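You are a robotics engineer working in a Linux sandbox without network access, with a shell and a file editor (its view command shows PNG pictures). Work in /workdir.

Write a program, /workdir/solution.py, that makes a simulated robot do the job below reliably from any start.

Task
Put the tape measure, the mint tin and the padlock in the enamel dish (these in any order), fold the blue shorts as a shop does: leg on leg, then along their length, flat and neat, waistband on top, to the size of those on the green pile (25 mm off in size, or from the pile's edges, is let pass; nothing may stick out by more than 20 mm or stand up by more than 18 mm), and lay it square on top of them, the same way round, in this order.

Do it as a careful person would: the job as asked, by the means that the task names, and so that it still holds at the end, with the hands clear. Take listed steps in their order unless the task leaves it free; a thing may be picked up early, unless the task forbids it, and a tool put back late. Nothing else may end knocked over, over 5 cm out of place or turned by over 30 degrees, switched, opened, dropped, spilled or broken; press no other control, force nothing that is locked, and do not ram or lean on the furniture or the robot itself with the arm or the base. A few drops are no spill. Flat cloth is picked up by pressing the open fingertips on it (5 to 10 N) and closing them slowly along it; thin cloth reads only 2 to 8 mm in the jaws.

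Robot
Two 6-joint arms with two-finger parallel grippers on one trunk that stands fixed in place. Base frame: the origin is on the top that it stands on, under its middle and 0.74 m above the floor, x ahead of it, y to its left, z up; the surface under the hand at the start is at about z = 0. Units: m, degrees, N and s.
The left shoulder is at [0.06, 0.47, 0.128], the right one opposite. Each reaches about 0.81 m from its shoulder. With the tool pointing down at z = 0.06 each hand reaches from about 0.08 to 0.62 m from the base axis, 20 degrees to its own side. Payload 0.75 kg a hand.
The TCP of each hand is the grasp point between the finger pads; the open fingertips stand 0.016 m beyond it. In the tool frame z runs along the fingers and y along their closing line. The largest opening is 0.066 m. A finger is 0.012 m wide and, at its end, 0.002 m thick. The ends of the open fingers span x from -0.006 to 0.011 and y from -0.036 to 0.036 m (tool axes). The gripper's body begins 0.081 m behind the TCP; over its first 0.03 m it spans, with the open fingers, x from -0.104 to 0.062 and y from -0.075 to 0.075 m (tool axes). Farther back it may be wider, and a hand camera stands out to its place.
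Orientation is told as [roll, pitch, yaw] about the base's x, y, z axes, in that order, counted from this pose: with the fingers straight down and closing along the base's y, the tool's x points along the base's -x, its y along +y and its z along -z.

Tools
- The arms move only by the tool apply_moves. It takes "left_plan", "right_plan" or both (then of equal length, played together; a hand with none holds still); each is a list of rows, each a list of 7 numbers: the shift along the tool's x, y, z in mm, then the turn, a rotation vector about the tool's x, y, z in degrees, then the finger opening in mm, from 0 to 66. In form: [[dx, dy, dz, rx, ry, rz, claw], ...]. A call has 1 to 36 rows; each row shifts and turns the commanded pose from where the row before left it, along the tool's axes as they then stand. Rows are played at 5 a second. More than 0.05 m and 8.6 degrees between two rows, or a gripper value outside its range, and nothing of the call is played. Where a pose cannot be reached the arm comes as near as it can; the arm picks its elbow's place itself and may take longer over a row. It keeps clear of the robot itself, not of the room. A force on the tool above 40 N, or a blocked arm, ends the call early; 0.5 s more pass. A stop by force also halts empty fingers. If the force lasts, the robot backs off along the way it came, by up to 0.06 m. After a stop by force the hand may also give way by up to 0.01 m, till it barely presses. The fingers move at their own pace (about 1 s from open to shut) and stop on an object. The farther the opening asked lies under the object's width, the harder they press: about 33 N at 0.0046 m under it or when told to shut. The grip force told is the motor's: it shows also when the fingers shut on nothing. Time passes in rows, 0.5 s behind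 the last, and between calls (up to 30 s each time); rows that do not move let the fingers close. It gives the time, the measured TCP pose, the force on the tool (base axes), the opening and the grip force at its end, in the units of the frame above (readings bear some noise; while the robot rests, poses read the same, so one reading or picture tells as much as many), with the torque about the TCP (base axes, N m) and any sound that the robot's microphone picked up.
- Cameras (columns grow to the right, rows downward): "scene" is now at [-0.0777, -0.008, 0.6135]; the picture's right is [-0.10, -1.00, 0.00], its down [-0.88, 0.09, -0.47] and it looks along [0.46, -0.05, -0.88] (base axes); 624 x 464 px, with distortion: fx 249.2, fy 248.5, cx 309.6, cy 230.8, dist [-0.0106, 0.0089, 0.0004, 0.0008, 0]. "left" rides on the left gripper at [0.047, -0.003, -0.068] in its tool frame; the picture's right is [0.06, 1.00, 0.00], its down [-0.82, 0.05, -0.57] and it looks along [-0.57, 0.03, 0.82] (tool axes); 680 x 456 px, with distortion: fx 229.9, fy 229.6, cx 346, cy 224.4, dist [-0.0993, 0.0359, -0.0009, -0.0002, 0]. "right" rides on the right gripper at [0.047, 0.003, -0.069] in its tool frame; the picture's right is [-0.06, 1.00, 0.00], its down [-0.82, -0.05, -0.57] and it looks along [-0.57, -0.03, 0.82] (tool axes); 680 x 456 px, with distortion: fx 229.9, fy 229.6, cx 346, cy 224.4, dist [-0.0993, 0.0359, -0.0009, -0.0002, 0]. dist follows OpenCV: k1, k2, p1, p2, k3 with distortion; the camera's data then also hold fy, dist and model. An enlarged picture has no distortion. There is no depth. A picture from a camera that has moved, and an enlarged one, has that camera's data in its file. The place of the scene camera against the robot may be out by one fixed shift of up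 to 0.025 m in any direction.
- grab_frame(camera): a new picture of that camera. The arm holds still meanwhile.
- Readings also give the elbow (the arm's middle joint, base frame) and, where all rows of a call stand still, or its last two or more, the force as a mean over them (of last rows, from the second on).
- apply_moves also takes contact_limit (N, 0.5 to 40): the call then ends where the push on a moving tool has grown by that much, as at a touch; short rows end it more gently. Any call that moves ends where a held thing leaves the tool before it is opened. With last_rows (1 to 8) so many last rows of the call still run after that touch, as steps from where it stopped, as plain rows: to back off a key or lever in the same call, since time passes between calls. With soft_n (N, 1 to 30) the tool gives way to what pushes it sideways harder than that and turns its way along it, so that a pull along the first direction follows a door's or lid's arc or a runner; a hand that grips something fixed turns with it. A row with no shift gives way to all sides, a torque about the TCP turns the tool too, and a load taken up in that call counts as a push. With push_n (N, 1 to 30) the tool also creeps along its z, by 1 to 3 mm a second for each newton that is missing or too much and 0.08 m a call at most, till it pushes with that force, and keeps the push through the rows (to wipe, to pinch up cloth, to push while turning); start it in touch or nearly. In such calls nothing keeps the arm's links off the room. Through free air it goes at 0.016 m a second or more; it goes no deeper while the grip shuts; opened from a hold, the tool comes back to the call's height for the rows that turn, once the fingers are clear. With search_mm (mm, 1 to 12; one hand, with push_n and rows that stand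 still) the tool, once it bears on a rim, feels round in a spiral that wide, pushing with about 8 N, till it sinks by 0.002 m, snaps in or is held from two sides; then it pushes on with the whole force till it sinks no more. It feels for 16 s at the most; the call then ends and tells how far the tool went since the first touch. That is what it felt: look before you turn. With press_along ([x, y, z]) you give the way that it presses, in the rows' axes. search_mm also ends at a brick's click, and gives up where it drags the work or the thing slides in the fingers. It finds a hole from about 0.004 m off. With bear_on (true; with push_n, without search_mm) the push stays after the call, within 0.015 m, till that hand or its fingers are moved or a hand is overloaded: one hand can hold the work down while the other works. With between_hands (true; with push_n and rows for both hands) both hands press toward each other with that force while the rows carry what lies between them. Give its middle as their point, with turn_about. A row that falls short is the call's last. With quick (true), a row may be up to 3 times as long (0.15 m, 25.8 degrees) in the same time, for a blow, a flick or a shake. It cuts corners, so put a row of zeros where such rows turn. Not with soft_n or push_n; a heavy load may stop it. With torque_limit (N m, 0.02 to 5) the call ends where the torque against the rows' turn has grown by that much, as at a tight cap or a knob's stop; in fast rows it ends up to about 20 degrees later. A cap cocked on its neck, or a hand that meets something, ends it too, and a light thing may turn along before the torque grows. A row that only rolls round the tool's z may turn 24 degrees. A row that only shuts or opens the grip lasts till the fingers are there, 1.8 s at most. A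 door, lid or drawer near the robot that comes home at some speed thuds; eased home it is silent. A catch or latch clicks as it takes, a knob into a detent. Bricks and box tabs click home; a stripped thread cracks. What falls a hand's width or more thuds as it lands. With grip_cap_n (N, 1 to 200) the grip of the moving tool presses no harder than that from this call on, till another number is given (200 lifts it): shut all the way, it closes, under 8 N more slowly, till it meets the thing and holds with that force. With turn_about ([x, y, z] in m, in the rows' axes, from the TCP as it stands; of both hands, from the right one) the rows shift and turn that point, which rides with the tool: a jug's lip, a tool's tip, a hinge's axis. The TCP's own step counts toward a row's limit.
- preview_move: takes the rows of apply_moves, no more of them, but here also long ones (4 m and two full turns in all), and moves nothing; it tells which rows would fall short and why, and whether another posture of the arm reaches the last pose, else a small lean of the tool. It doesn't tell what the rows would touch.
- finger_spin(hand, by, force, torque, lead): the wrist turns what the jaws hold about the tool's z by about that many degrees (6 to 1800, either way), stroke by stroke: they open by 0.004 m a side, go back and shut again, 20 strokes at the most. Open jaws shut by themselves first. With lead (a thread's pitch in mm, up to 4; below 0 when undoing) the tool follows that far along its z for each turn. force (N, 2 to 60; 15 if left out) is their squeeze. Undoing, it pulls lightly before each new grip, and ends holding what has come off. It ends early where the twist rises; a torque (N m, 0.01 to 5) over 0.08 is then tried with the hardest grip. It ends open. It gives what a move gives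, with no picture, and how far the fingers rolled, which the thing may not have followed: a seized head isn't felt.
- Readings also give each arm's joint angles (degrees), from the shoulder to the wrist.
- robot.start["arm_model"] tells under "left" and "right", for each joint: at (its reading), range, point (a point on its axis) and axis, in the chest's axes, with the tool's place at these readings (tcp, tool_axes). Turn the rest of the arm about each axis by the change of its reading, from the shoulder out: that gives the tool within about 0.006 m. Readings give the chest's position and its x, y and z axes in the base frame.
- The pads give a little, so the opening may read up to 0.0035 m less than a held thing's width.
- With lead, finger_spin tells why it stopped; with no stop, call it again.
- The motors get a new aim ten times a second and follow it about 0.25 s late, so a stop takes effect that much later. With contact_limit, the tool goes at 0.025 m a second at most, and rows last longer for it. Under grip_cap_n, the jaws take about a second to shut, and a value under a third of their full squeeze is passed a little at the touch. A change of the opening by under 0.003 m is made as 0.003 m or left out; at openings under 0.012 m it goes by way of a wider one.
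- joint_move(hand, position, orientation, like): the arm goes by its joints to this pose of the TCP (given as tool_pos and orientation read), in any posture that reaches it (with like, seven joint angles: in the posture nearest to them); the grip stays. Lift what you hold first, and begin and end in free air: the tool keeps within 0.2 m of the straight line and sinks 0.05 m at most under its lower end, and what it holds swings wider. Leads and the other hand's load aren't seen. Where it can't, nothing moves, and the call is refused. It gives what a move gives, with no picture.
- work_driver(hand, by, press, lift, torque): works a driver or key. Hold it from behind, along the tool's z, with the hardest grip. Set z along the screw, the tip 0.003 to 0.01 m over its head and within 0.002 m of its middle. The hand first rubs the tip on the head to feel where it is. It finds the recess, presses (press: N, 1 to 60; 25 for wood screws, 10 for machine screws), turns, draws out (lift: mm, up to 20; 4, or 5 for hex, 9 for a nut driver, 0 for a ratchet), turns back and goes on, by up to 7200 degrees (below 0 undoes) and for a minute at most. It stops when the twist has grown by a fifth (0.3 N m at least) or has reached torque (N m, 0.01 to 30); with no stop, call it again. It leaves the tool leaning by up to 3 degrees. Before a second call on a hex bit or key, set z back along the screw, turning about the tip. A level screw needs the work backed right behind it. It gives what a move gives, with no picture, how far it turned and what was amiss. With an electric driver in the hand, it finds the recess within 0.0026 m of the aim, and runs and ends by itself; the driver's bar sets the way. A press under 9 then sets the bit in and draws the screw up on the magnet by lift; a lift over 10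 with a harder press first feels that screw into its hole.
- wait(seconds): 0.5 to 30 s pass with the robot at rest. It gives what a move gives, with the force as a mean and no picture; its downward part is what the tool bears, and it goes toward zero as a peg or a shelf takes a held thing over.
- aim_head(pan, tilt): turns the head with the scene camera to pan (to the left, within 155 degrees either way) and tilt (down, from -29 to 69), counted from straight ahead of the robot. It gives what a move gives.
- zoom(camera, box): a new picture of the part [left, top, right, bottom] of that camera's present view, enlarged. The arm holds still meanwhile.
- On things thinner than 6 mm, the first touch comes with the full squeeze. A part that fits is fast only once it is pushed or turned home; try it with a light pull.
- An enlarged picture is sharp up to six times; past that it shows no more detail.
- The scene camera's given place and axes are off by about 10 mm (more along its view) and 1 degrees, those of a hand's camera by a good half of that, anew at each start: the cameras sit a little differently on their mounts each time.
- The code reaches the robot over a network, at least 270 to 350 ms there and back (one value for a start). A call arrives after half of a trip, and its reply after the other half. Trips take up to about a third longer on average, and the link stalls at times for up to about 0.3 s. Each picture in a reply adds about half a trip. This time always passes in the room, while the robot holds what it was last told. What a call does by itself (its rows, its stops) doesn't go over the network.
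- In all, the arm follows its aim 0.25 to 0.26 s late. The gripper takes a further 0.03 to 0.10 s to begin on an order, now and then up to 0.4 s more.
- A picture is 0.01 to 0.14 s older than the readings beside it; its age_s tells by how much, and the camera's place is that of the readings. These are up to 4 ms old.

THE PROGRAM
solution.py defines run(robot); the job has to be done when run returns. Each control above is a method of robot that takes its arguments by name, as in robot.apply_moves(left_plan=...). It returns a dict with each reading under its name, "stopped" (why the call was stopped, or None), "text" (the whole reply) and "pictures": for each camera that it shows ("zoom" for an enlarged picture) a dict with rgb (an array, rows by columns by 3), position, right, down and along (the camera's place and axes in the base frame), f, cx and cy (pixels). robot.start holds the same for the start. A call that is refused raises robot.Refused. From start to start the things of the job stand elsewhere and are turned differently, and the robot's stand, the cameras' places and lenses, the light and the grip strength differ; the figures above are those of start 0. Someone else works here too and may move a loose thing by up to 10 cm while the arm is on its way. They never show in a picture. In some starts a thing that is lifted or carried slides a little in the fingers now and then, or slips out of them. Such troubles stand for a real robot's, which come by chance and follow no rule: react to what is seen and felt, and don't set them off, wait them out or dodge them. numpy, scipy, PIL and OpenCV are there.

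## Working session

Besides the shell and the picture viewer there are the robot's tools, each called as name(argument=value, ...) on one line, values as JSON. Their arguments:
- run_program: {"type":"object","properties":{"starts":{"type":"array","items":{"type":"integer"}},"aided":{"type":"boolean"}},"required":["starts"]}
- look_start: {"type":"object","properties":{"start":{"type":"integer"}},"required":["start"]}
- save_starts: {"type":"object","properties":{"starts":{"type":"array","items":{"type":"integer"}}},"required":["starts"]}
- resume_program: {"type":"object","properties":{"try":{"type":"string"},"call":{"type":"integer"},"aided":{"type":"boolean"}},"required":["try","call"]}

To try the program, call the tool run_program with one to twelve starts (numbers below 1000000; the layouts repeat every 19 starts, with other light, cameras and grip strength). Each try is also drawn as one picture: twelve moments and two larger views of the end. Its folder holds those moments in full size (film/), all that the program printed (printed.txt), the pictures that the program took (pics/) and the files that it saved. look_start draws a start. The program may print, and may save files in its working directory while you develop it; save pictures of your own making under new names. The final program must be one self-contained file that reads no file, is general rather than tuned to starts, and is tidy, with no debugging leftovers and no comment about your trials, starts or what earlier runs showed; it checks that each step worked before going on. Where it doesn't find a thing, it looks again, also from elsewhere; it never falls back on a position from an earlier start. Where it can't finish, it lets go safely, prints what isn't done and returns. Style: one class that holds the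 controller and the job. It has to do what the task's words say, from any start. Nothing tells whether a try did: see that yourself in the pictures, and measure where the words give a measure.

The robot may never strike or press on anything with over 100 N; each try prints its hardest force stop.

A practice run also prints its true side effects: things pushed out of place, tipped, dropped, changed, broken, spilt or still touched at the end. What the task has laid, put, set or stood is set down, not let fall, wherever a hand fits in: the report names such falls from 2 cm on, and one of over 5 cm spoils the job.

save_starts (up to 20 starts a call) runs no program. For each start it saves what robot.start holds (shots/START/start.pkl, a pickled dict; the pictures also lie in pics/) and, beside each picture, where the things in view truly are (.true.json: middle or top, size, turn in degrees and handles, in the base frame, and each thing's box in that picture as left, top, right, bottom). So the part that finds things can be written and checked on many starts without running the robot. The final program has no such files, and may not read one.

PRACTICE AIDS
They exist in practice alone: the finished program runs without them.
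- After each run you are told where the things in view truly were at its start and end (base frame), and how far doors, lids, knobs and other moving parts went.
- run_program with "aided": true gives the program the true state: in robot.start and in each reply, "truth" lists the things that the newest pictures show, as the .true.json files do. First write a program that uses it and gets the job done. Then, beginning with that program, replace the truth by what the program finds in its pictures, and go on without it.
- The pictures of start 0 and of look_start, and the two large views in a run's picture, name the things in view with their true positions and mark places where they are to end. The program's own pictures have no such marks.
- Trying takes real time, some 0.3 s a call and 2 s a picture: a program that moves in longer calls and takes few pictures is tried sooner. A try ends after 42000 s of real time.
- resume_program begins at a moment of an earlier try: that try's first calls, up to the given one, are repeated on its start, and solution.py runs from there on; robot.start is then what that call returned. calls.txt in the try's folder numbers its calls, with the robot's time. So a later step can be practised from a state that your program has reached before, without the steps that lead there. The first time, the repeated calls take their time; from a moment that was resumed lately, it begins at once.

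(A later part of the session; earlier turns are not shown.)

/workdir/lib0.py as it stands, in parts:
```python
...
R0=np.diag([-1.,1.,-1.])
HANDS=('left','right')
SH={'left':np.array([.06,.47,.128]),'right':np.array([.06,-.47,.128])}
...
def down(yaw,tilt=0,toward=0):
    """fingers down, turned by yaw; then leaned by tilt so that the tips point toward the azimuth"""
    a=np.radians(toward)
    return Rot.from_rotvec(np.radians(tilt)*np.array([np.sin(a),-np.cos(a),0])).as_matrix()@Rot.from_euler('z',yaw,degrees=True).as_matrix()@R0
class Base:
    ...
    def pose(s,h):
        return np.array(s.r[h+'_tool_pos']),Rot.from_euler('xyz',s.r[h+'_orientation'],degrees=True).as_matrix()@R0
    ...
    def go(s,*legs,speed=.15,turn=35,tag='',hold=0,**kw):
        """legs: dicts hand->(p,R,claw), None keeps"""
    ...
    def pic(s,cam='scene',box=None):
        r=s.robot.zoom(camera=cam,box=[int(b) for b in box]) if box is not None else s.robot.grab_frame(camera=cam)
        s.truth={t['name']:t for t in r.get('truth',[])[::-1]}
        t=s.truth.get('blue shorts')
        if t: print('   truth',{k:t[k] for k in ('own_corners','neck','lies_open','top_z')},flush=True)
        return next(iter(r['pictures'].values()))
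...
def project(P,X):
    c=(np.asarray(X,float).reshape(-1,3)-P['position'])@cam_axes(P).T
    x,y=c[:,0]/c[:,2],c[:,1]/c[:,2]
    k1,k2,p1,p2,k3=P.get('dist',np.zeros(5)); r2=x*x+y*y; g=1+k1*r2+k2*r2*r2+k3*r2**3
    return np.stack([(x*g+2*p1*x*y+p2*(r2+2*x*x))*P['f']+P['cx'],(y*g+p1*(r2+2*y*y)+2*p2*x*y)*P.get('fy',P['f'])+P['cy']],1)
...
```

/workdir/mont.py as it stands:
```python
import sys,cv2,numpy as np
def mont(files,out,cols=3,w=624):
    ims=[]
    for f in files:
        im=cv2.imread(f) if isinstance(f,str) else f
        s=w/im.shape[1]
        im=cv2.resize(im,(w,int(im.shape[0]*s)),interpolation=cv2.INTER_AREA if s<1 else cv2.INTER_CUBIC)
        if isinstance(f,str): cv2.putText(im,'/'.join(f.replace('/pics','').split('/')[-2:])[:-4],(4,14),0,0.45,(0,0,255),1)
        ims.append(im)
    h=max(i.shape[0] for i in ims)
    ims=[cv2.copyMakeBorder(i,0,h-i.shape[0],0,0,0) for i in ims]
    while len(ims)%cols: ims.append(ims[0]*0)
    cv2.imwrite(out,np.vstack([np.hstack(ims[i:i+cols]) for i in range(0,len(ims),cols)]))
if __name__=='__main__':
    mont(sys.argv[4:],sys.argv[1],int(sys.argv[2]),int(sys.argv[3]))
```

run_program(starts=[0,4,6,13], aided=true)

```text
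start 0: the program ran to its end; ended at 12 s after 11 calls; force stops 0; side effects: none; picture: runs/004_start0/film.png
truly, at the start (base frame, m): tape measure middle [0.599, -0.27, 0.01], turned 73.0 degrees; pocket dish top [0.31, -0.36, 0.004], turned 90.0 degrees; mint tin middle [0.535, -0.19, 0.009], turned -136.0 degrees; padlock middle [0.454, -0.405, 0.008], turned -123.0 degrees; blue shorts middle [0.348, 0.095, 0.029], its own corners (two of the hem, then the upper outer ends) [[0.425, 0.04, 0.008], [0.425, 0.157, 0.001], [0.272, 0.11, 0.002], [0.384, 0.003, 0.005]], the middle of its top edge [0.278, 0.004, 0.002], 20% lying open; folded green shorts middle [0.416, 0.495, 0.024], turned 107.0 degrees; folded green shorts middle [0.422, 0.498, 0.008], turned 105.0 degrees; enamel dish middle [0.31, -0.36, 0.013], turned 90.0 degrees
truly, at the end (base frame, m): tape measure middle [0.599, -0.27, 0.01], turned 73.0 degrees; pocket dish top [0.31, -0.36, 0.004], turned 90.0 degrees; mint tin middle [0.535, -0.19, 0.009], turned -136.0 degrees; padlock middle [0.454, -0.405, 0.008], turned -123.0 degrees; blue shorts middle [0.348, 0.095, 0.029], its own corners (two of the hem, then the upper outer ends) [[0.425, 0.04, 0.008], [0.425, 0.157, 0.001], [0.272, 0.11, 0.002], [0.384, 0.003, 0.005]], the middle of its top edge [0.278, 0.004, 0.002], 20% lying open; enamel dish middle [0.31, -0.36, 0.013], turned 90.0 degrees; folded green shorts middle [0.422, 0.498, 0.008], turned 105.0 degrees; folded green shorts middle [0.416, 0.495, 0.024], turned 107.0 degrees
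T0 1798707758.586872
[4.2|7]  left p=[0.3018 0.4996 0.2501] err=[ 1.8 -0.4  0.1] rerr=[ 0.2 -0.1 -0.1] F=[2.1, -0.2, 0.9] w=0.066 g=0.0 stop=None
[4.2|7]  right p=[ 0.3071 -0.1113  0.0663] err=[-0.9 -6.3 -3.7] rerr=[-1.3  0.1 -0.5] F=[-2.2, -2.7, -0.3] w=0.066 g=0.1 stop=None
   truth {'own_corners': [[0.425, 0.04, 0.008], [0.425, 0.157, 0.001], [0.272, 0.11, 0.002], [0.384, 0.003, 0.005]], 'neck': [0.278, 0.004, 0.002], 'lies_open': 0.2, 'top_z': 0.089}
   truth {'own_corners': [[0.425, 0.04, 0.008], [0.425, 0.157, 0.001], [0.272, 0.11, 0.002], [0.384, 0.003, 0.005]], 'neck': [0.278, 0.004, 0.002], 'lies_open': 0.2, 'top_z': 0.089}
   truth {'own_corners': [[0.425, 0.04, 0.008], [0.425, 0.157, 0.001], [0.272, 0.11, 0.002], [0.384, 0.003, 0.005]], 'neck': [0.278, 0.004, 0.002], 'lies_open': 0.2, 'top_z': 0.089}
[7.7|18]  right p=[ 0.448  -0.1511  0.0569] err=[-2.  -1.1 -3.1] rerr=[-0.5  0.3  0.5] F=[-3.7, -4.6, -1.3] w=0.0 g=25.2 stop=None
   truth {'own_corners': [[0.425, 0.04, 0.008], [0.425, 0.157, 0.001], [0.272, 0.11, 0.002], [0.384, 0.003, 0.005]], 'neck': [0.278, 0.004, 0.002], 'lies_open': 0.2, 'top_z': 0.089}
   truth {'own_corners': [[0.425, 0.04, 0.008], [0.425, 0.157, 0.001], [0.272, 0.11, 0.002], [0.384, 0.003, 0.005]], 'neck': [0.278, 0.004, 0.002], 'lies_open': 0.2, 'top_z': 0.089}
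[11.3|28]  left p=[0.18   0.1938 0.0577] err=[ 2.   8.8 -2.3] rerr=[ 1.1 -0.4  0.3] F=[0.3, 2.5, -0.2] w=0.066 g=0.0 stop=None
[11.3|28]  right p=[ 0.3002 -0.449   0.2481] err=[ 0.2  1.  -1.9] rerr=[ 0.1  0.6 -0.2] F=[1.0, 0.8, -0.3] w=0.066 g=0.0 stop=None
   truth {'own_corners': [[0.425, 0.04, 0.008], [0.425, 0.157, 0.001], [0.272, 0.11, 0.002], [0.384, 0.003, 0.005]], 'neck': [0.278, 0.004, 0.002], 'lies_open': 0.2, 'top_z': 0.089}
   truth {'own_corners': [[0.425, 0.04, 0.008], [0.425, 0.157, 0.001], [0.272, 0.11, 0.002], [0.384, 0.003, 0.005]], 'neck': [0.278, 0.004, 0.002], 'lies_open': 0.2, 'top_z': 0.089}
T1 1798707791.092331

start 4: the program ran to its end; ended at 13 s after 11 calls; force stops 0; side effects: none; picture: runs/004_start4/film.png
truly, at the start (base frame, m): tape measure middle [0.58, -0.204, 0.01], turned -61.0 degrees; pocket dish top [0.31, -0.31, 0.004], turned 90.0 degrees; mint tin middle [0.331, -0.151, 0.009], turned -139.0 degrees; padlock middle [0.42, -0.421, 0.008], turned 83.0 degrees; blue shorts middle [0.412, 0.06, 0.029], its own corners (two of the hem, then the upper outer ends) [[0.494, 0.012, 0.008], [0.483, 0.129, 0.001], [0.335, 0.066, 0.002], [0.457, -0.028, 0.005]], the middle of its top edge [0.351, -0.038, 0.002], 20% lying open; folded green shorts middle [0.396, 0.553, 0.024], turned 77.0 degrees; folded green shorts middle [0.399, 0.554, 0.008], turned 75.0 degrees; enamel dish middle [0.31, -0.31, 0.013], turned 90.0 degrees
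truly, at the end (base frame, m): tape measure middle [0.58, -0.204, 0.01], turned -61.0 degrees; pocket dish top [0.31, -0.31, 0.004], turned 90.0 degrees; mint tin middle [0.331, -0.151, 0.009], turned -139.0 degrees; padlock middle [0.42, -0.421, 0.008], turned 83.0 degrees; blue shorts middle [0.412, 0.06, 0.029], its own corners (two of the hem, then the upper outer ends) [[0.494, 0.012, 0.008], [0.483, 0.129, 0.001], [0.335, 0.066, 0.002], [0.457, -0.028, 0.005]], the middle of its top edge [0.351, -0.038, 0.002], 20% lying open; enamel dish middle [0.31, -0.31, 0.013], turned 90.0 degrees; folded green shorts middle [0.396, 0.553, 0.024], turned 77.0 degrees; folded green shorts middle [0.399, 0.554, 0.008], turned 75.0 degrees
T0 1798707756.6346169
[4.5|8]  left p=[0.3026 0.4983 0.2501] err=[ 2.6 -1.7  0.1] rerr=[0.1 0.  0.1] F=[3.1, 0.4, 2.1] w=0.0659 g=0.0 stop=None
[4.5|8]  right p=[ 0.3728 -0.1467  0.0673] err=[ 0.8 -6.7 -2.7] rerr=[-1.   0.3 -0.5] F=[-2.4, -2.9, 0.0] w=0.0659 g=0.0 stop=None
   truth {'own_corners': [[0.494, 0.012, 0.008], [0.483, 0.129, 0.001], [0.335, 0.066, 0.002], [0.457, -0.028, 0.005]], 'neck': [0.351, -0.038, 0.002], 'lies_open': 0.2, 'top_z': 0.089}
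   truth {'own_corners': [[0.494, 0.012, 0.008], [0.483, 0.129, 0.001], [0.335, 0.066, 0.002], [0.457, -0.028, 0.005]], 'neck': [0.351, -0.038, 0.002], 'lies_open': 0.2, 'top_z': 0.089}
   truth {'own_corners': [[0.494, 0.012, 0.008], [0.483, 0.129, 0.001], [0.335, 0.066, 0.002], [0.457, -0.028, 0.005]], 'neck': [0.351, -0.038, 0.002], 'lies_open': 0.2, 'top_z': 0.089}
[8.2|19]  right p=[ 0.4492 -0.1494  0.0586] err=[-0.8  0.6 -1.4] rerr=[-0.4  0.   0.7] F=[-4.4, -2.6, -0.7] w=0.0 g=25.7 stop=None
   truth {'own_corners': [[0.494, 0.012, 0.008], [0.483, 0.129, 0.001], [0.335, 0.066, 0.002], [0.457, -0.028, 0.005]], 'neck': [0.351, -0.038, 0.002], 'lies_open': 0.2, 'top_z': 0.089}
   truth {'own_corners': [[0.494, 0.012, 0.008], [0.483, 0.129, 0.001], [0.335, 0.066, 0.002], [0.457, -0.028, 0.005]], 'neck': [0.351, -0.038, 0.002], 'lies_open': 0.2, 'top_z': 0.089}
[12.1|30]  left p=[0.2438 0.1567 0.0571] err=[ 1.8  6.7 -2.9] rerr=[ 1.1 -0.3  0.3] F=[-2.0, 1.8, 0.3] w=0.0659 g=0.1 stop=None
[12.1|30]  right p=[ 0.3026 -0.4489  0.2479] err=[ 2.6  1.1 -2.1] rerr=[-0.   0.6  0.1] F=[-0.2, -0.2, -1.0] w=0.0659 g=0.1 stop=None
   truth {'own_corners': [[0.494, 0.012, 0.008], [0.483, 0.129, 0.001], [0.335, 0.066, 0.002], [0.457, -0.028, 0.005]], 'neck': [0.351, -0.038, 0.002], 'lies_open': 0.2, 'top_z': 0.089}
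   truth {'own_corners': [[0.494, 0.012, 0.008], [0.483, 0.129, 0.001], [0.335, 0.066, 0.002], [0.457, -0.028, 0.005]], 'neck': [0.351, -0.038, 0.002], 'lies_open': 0.2, 'top_z': 0.089}
T1 1798707791.4023175

start 6: the program ran to its end; ended at 14 s after 11 calls; force stops 0; side effects: none; picture: runs/004_start6/film.png
truly, at the start (base frame, m): tape measure middle [0.448, -0.416, 0.01], turned 154.0 degrees; pocket dish top [0.31, -0.36, 0.004], turned 90.0 degrees; mint tin middle [0.556, -0.415, 0.009], turned 147.0 degrees; padlock middle [0.522, -0.324, 0.008], turned 76.0 degrees; blue shorts middle [0.378, 0.015, 0.029], its own corners (two of the hem, then the upper outer ends) [[0.411, -0.075, 0.008], [0.477, 0.022, 0.001], [0.324, 0.069, 0.002], [0.357, -0.082, 0.005]], the middle of its top edge [0.269, -0.022, 0.002], 20% lying open; folded green shorts middle [0.372, 0.485, 0.024], turned 97.0 degrees; folded green shorts middle [0.377, 0.495, 0.008], turned 94.0 degrees; enamel dish middle [0.31, -0.36, 0.013], turned 90.0 degrees
truly, at the end (base frame, m): tape measure middle [0.448, -0.416, 0.01], turned 154.0 degrees; pocket dish top [0.31, -0.36, 0.004], turned 90.0 degrees; mint tin middle [0.556, -0.415, 0.009], turned 147.0 degrees; padlock middle [0.522, -0.324, 0.008], turned 76.0 degrees; blue shorts middle [0.378, 0.015, 0.029], its own corners (two of the hem, then the upper outer ends) [[0.411, -0.075, 0.008], [0.477, 0.022, 0.001], [0.324, 0.069, 0.002], [0.357, -0.082, 0.005]], the middle of its top edge [0.269, -0.022, 0.002], 20% lying open; enamel dish middle [0.31, -0.36, 0.013], turned 90.0 degrees; folded green shorts middle [0.372, 0.485, 0.024], turned 97.0 degrees; folded green shorts middle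 [0.377, 0.495, 0.008], turned 94.0 degrees
T0 1798707759.694341
[4.5|8]  left p=[0.3018 0.4988 0.2493] err=[ 1.8 -1.2 -0.7] rerr=[-0.1 -0.4 -0. ] F=[2.4, -0.6, 2.1] w=0.0659 g=0.1 stop=None
[4.5|8]  right p=[ 0.3404 -0.1873  0.0734] err=[ 2.4 -2.3  3.4] rerr=[-0.4 -0.3 -0.4] F=[-0.6, 0.5, 0.7] w=0.0659 g=0.0 stop=None
   truth {'own_corners': [[0.411, -0.075, 0.008], [0.477, 0.022, 0.001], [0.324, 0.069, 0.002], [0.357, -0.082, 0.005]], 'neck': [0.269, -0.022, 0.002], 'lies_open': 0.2, 'top_z': 0.089}
   truth {'own_corners': [[0.411, -0.075, 0.008], [0.477, 0.022, 0.001], [0.324, 0.069, 0.002], [0.357, -0.082, 0.005]], 'neck': [0.269, -0.022, 0.002], 'lies_open': 0.2, 'top_z': 0.089}
   truth {'own_corners': [[0.411, -0.075, 0.008], [0.477, 0.022, 0.001], [0.324, 0.069, 0.002], [0.357, -0.082, 0.005]], 'neck': [0.269, -0.022, 0.002], 'lies_open': 0.2, 'top_z': 0.089}
[8.2|20]  right p=[ 0.4474 -0.15    0.0578] err=[-2.6  0.  -2.2] rerr=[-0.3  0.1  0.7] F=[-3.0, -2.5, -2.0] w=0.0 g=21.2 stop=None
   truth {'own_corners': [[0.411, -0.075, 0.008], [0.477, 0.022, 0.001], [0.324, 0.069, 0.002], [0.357, -0.082, 0.005]], 'neck': [0.269, -0.022, 0.002], 'lies_open': 0.2, 'top_z': 0.089}
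   truth {'own_corners': [[0.411, -0.075, 0.008], [0.477, 0.022, 0.001], [0.324, 0.069, 0.002], [0.357, -0.082, 0.005]], 'neck': [0.269, -0.022, 0.002], 'lies_open': 0.2, 'top_z': 0.089}
[12.4|30]  left p=[0.2119 0.1129 0.0557] err=[ 3.9  7.9 -4.3] rerr=[ 1.3 -0.4  0. ] F=[-0.4, 3.0, 0.2] w=0.0659 g=0.1 stop=None
[12.4|30]  right p=[ 0.3005 -0.4489  0.2466] err=[ 0.5  1.1 -3.4] rerr=[-0.2  0.5  0.1] F=[0.8, 0.6, -1.9] w=0.0659 g=0.0 stop=None
   truth {'own_corners': [[0.411, -0.075, 0.008], [0.477, 0.022, 0.001], [0.324, 0.069, 0.002], [0.357, -0.082, 0.005]], 'neck': [0.269, -0.022, 0.002], 'lies_open': 0.2, 'top_z': 0.089}
   truth {'own_corners': [[0.411, -0.075, 0.008], [0.477, 0.022, 0.001], [0.324, 0.069, 0.002], [0.357, -0.082, 0.005]], 'neck': [0.269, -0.022, 0.002], 'lies_open': 0.2, 'top_z': 0.089}
T1 1798707795.066401

start 13: the program ran to its end; ended at 13 s after 11 calls; force stops 0; side effects: none; picture: runs/004_start13/film.png
truly, at the start (base frame, m): tape measure middle [0.498, -0.328, 0.01], turned -109.0 degrees; pocket dish top [0.26, -0.36, 0.004], turned 90.0 degrees; mint tin middle [0.267, -0.472, 0.009], turned 22.0 degrees; padlock middle [0.417, -0.266, 0.008], turned 136.0 degrees; blue shorts middle [0.337, 0.065, 0.029], its own corners (two of the hem, then the upper outer ends) [[0.393, -0.012, 0.008], [0.43, 0.1, 0.001], [0.27, 0.103, 0.002], [0.343, -0.033, 0.005]], the middle of its top edge [0.242, 0.001, 0.002], 20% lying open; folded green shorts middle [0.335, 0.487, 0.024], turned 108.0 degrees; folded green shorts middle [0.342, 0.489, 0.008], turned 105.0 degrees; enamel dish middle [0.26, -0.36, 0.013], turned 90.0 degrees
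truly, at the end (base frame, m): tape measure middle [0.498, -0.328, 0.01], turned -109.0 degrees; pocket dish top [0.26, -0.36, 0.004], turned 90.0 degrees; mint tin middle [0.267, -0.472, 0.009], turned 22.0 degrees; padlock middle [0.417, -0.266, 0.008], turned 136.0 degrees; blue shorts middle [0.337, 0.065, 0.029], its own corners (two of the hem, then the upper outer ends) [[0.393, -0.012, 0.008], [0.43, 0.1, 0.001], [0.27, 0.103, 0.002], [0.343, -0.033, 0.005]], the middle of its top edge [0.242, 0.001, 0.002], 20% lying open; enamel dish middle [0.26, -0.36, 0.013], turned 90.0 degrees; folded green shorts middle [0.335, 0.487, 0.024], turned 108.0 degrees; folded green shorts middle [0.342, 0.489, 0.008], turned 105.0 degrees
T0 1798707758.6876378
[4.4|7]  left p=[0.3012 0.499  0.2502] err=[ 1.2 -1.   0.2] rerr=[-0.  -0.2 -0.2] F=[1.9, -1.0, 1.2] w=0.066 g=0.0 stop=None
[4.4|7]  right p=[ 0.2988 -0.1387  0.0715] err=[ 1.8 -3.7  1.5] rerr=[-0.5 -0.3 -0.4] F=[-0.5, -1.8, 1.2] w=0.066 g=0.0 stop=None
   truth {'own_corners': [[0.393, -0.012, 0.008], [0.43, 0.1, 0.001], [0.27, 0.103, 0.002], [0.343, -0.033, 0.005]], 'neck': [0.242, 0.001, 0.002], 'lies_open': 0.2, 'top_z': 0.089}
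   truth {'own_corners': [[0.393, -0.012, 0.008], [0.43, 0.1, 0.001], [0.27, 0.103, 0.002], [0.343, -0.033, 0.005]], 'neck': [0.242, 0.001, 0.002], 'lies_open': 0.2, 'top_z': 0.089}
   truth {'own_corners': [[0.393, -0.012, 0.008], [0.43, 0.1, 0.001], [0.27, 0.103, 0.002], [0.343, -0.033, 0.005]], 'neck': [0.242, 0.001, 0.002], 'lies_open': 0.2, 'top_z': 0.089}
[8.1|19]  right p=[ 0.4474 -0.1516  0.0588] err=[-2.6 -1.6 -1.2] rerr=[-0.3  0.2  0.5] F=[-3.8, -3.6, -0.5] w=0.0 g=17.8 stop=None
   truth {'own_corners': [[0.393, -0.012, 0.008], [0.43, 0.1, 0.001], [0.27, 0.103, 0.002], [0.343, -0.033, 0.005]], 'neck': [0.242, 0.001, 0.002], 'lies_open': 0.2, 'top_z': 0.089}
   truth {'own_corners': [[0.393, -0.012, 0.008], [0.43, 0.1, 0.001], [0.27, 0.103, 0.002], [0.343, -0.033, 0.005]], 'neck': [0.242, 0.001, 0.002], 'lies_open': 0.2, 'top_z': 0.089}
[12.0|30]  left p=[0.1698 0.1637 0.0559] err=[ 2.8  8.7 -4.1] rerr=[ 1.2 -0.6  0.1] F=[-0.2, 2.3, 0.1] w=0.066 g=0.0 stop=None
[12.0|30]  right p=[ 0.3024 -0.4483  0.2501] err=[2.4 1.7 0.1] rerr=[ 0.2 -0.1  0. ] F=[2.1, 0.3, 1.1] w=0.0656 g=0.1 stop=None
   truth {'own_corners': [[0.393, -0.012, 0.008], [0.43, 0.1, 0.001], [0.27, 0.103, 0.002], [0.343, -0.033, 0.005]], 'neck': [0.242, 0.001, 0.002], 'lies_open': 0.2, 'top_z': 0.089}
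   truth {'own_corners': [[0.393, -0.012, 0.008], [0.43, 0.1, 0.001], [0.27, 0.103, 0.002], [0.343, -0.033, 0.005]], 'neck': [0.242, 0.001, 0.002], 'lies_open': 0.2, 'top_z': 0.089}
T1 1798707793.7842813
```

```bash
cd /workdir; grep -H '^T[01]' runs/00[4-9]*/printed.txt
```

```text
runs/004_start0/printed.txt:T0 1798707758.586872
runs/004_start0/printed.txt:T1 1798707791.092331
runs/004_start13/printed.txt:T0 1798707758.6876378
runs/004_start13/printed.txt:T1 1798707793.7842813
runs/004_start4/printed.txt:T0 1798707756.6346169
runs/004_start4/printed.txt:T1 1798707791.4023175
runs/004_start6/printed.txt:T0 1798707759.694341
runs/004_start6/printed.txt:T1 1798707795.066401
```

```bash
cd /workdir
python3 mont.py v/a.png 3 640 $(ls runs/004_start0/pics/*.png | tail -n +4) $(ls runs/004_start6/pics/*.png | tail -n +4)
```

```text
(no output)
```

View /workdir/v/a.png

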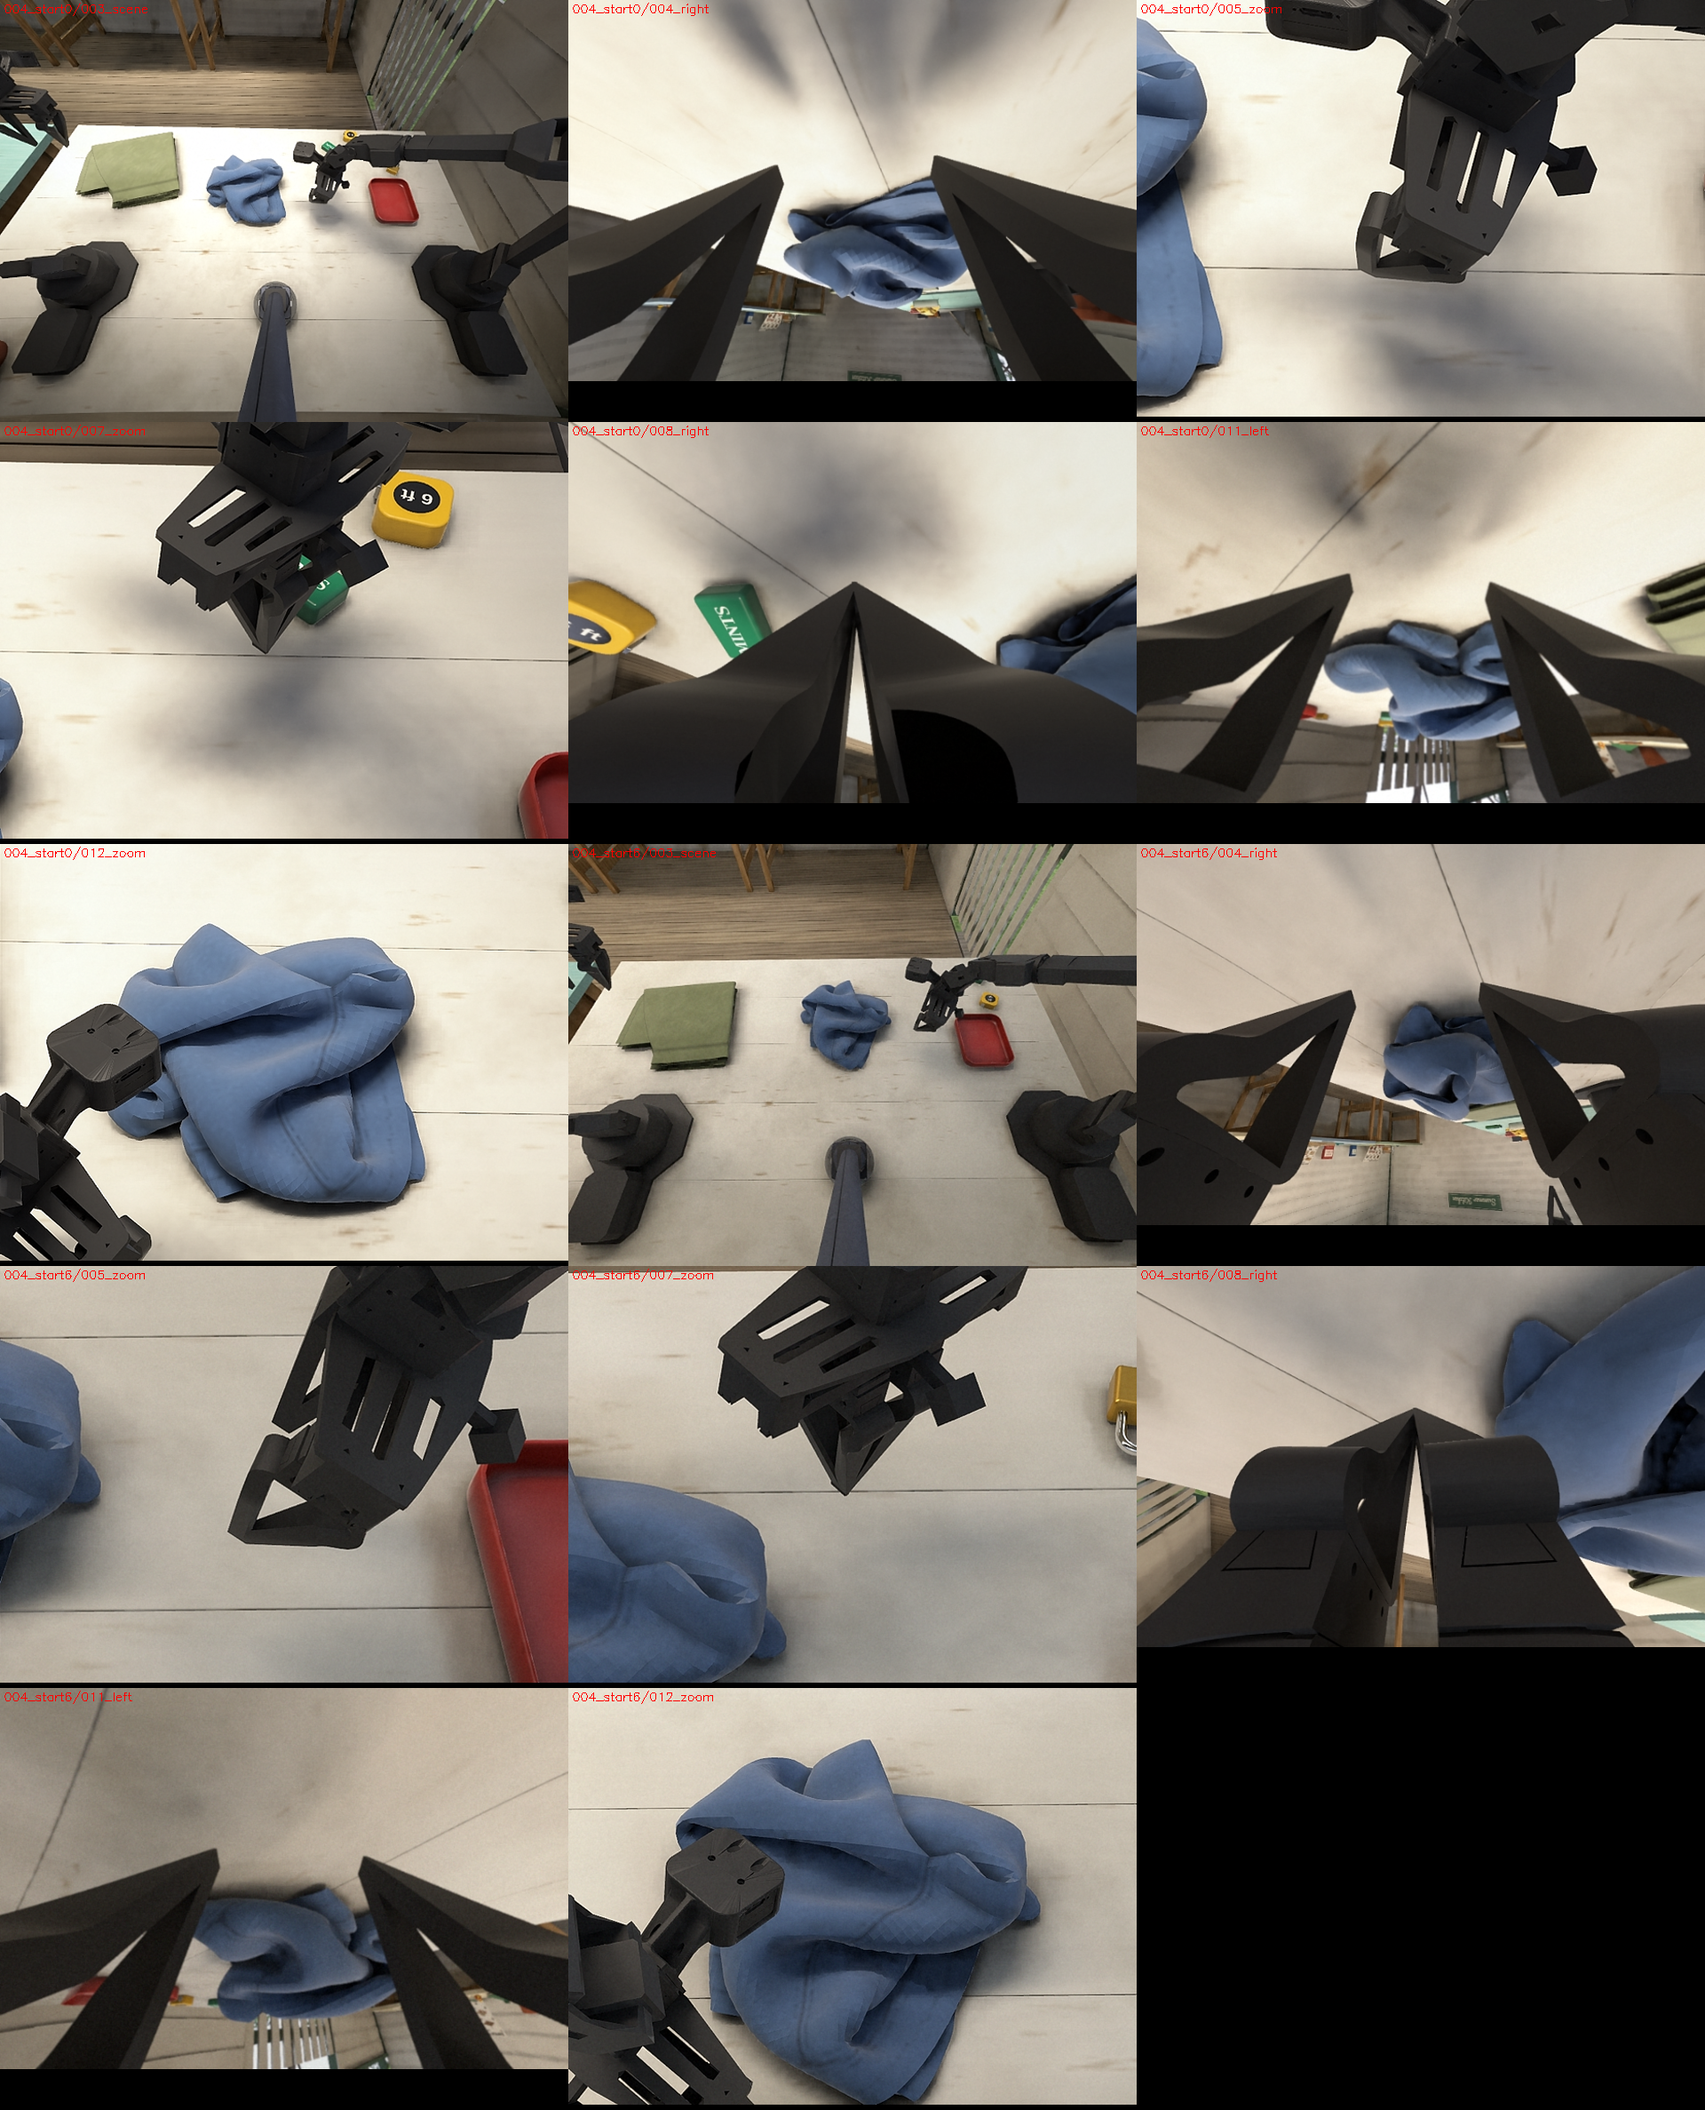

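```bash
cd /workdir; cat >> lib0.py <<'EOF'
def azim(h,p): d=np.asarray(p)[:2]-SH[h][:2]; return np.degrees(np.arctan2(d[1],d[0]))
def nat(h,p,tilt=0,roll=0): a=azim(h,p); return down(a+roll,tilt,a)
def tofile():
    import sys
    sys.stdout=open('log.txt','w')
def ik(h,p,R):
    w=p-.2*R[:,2]-SH[h]; r=np.hypot(w[0],w[1]); d=np.linalg.norm(w); a,b=.3058,.3
    if d>a+b: return None
    up=np.arctan2(r,w[2])-np.arccos((a*a+d*d-b*b)/(2*a*d)); bend=np.pi-np.arccos((a*a+b*b-d*d)/(2*a*b))
    az=np.arctan2(w[1],w[0])
    M=Rot.from_euler('ZY',[az,up+bend]).as_matrix().T@R
    e=Rot.from_matrix(M).as_euler('ZYZ',degrees=True)
    return np.array([np.degrees(az),np.degrees(up)-11.23,np.degrees(bend)+11.23,*e])
EOF
python3 -c "
from lib0 import *
print(ik('left',np.array([0.2889, 0.1119, 0.032]),Rot.from_euler('xyz',[0.7, -2.5, -44.8],degrees=True).as_matrix()@R0),'[58.0, 20.6, 0.0, 100.9, -1.5, 56.3, 13.9]')"
cat > solution.py <<'EOF'
import sys; sys.path.insert(0,'/workdir')
from lib0 import *
def run(robot):
    tofile()
    print('T0',time.time())
    b=Base(robot)
    T={t['name']:t for t in robot.start['truth']}
    c=np.array(T['blue shorts']['centre'])
    robot.aim_head(pan=0,tilt=60)
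    b.go({'left':([.25,.62,.25],down(30),0),'right':([.3,-.47,.3],down(0),0)},speed=.22)
    S=b.pic(); D={'S':S,'truth':b.truth,'tips':[],'obj':{}}
    def z(X,r):
        u=project(S,X)[0]; u=np.clip(u,[r,r*.75],[623-r,463-r*.75]); return b.pic('scene',[u[0]-r,u[1]-r*.75,u[0]+r,u[1]+r*.75])
    for n in ('tape measure','mint tin','padlock','enamel dish'): D['obj'][n]=z(T[n]['centre'],52)
    D['obj']['heap']=z(c,75); D['obj']['pile']=z([.37,.48,.03],110)
    D['obj']['lb']=z([.08,.42,0],60); D['obj']['rb']=z([.08,-.42,0],60)
    L=[([.5,.48,.08],20),([.55,.22,.07],35),([.38,.3,.08],0),([.13,.26,.07],30),([.12,.14,.07],40)]
    Rr=[([.52,-.42,.07],0),([.55,-.15,.07],35),([.38,-.2,.07],0),([.13,-.26,.07],30),([.12,-.14,.07],40)]
    for (l,tl),(r,tr) in zip(L,Rr):
        b.go({'left':(l,nat('left',l,tl),0),'right':(r,nat('right',r,tr),0)},speed=.22)
        for h in HANDS: D['tips'].append((h,b.pose(h),b.r[h+'_joint angles'],z(b.pose(h)[0],52),b.pic(h)))
    pickle.dump(D,open('cal.pkl','wb'))
    print('T1',time.time(),flush=True)
EOF
```

```text
[-58.0023  20.5251 100.8583   1.5044  56.3515 -14.0264] [58.0, 20.6, 0.0, 100.9, -1.5, 56.3, 13.9]
```

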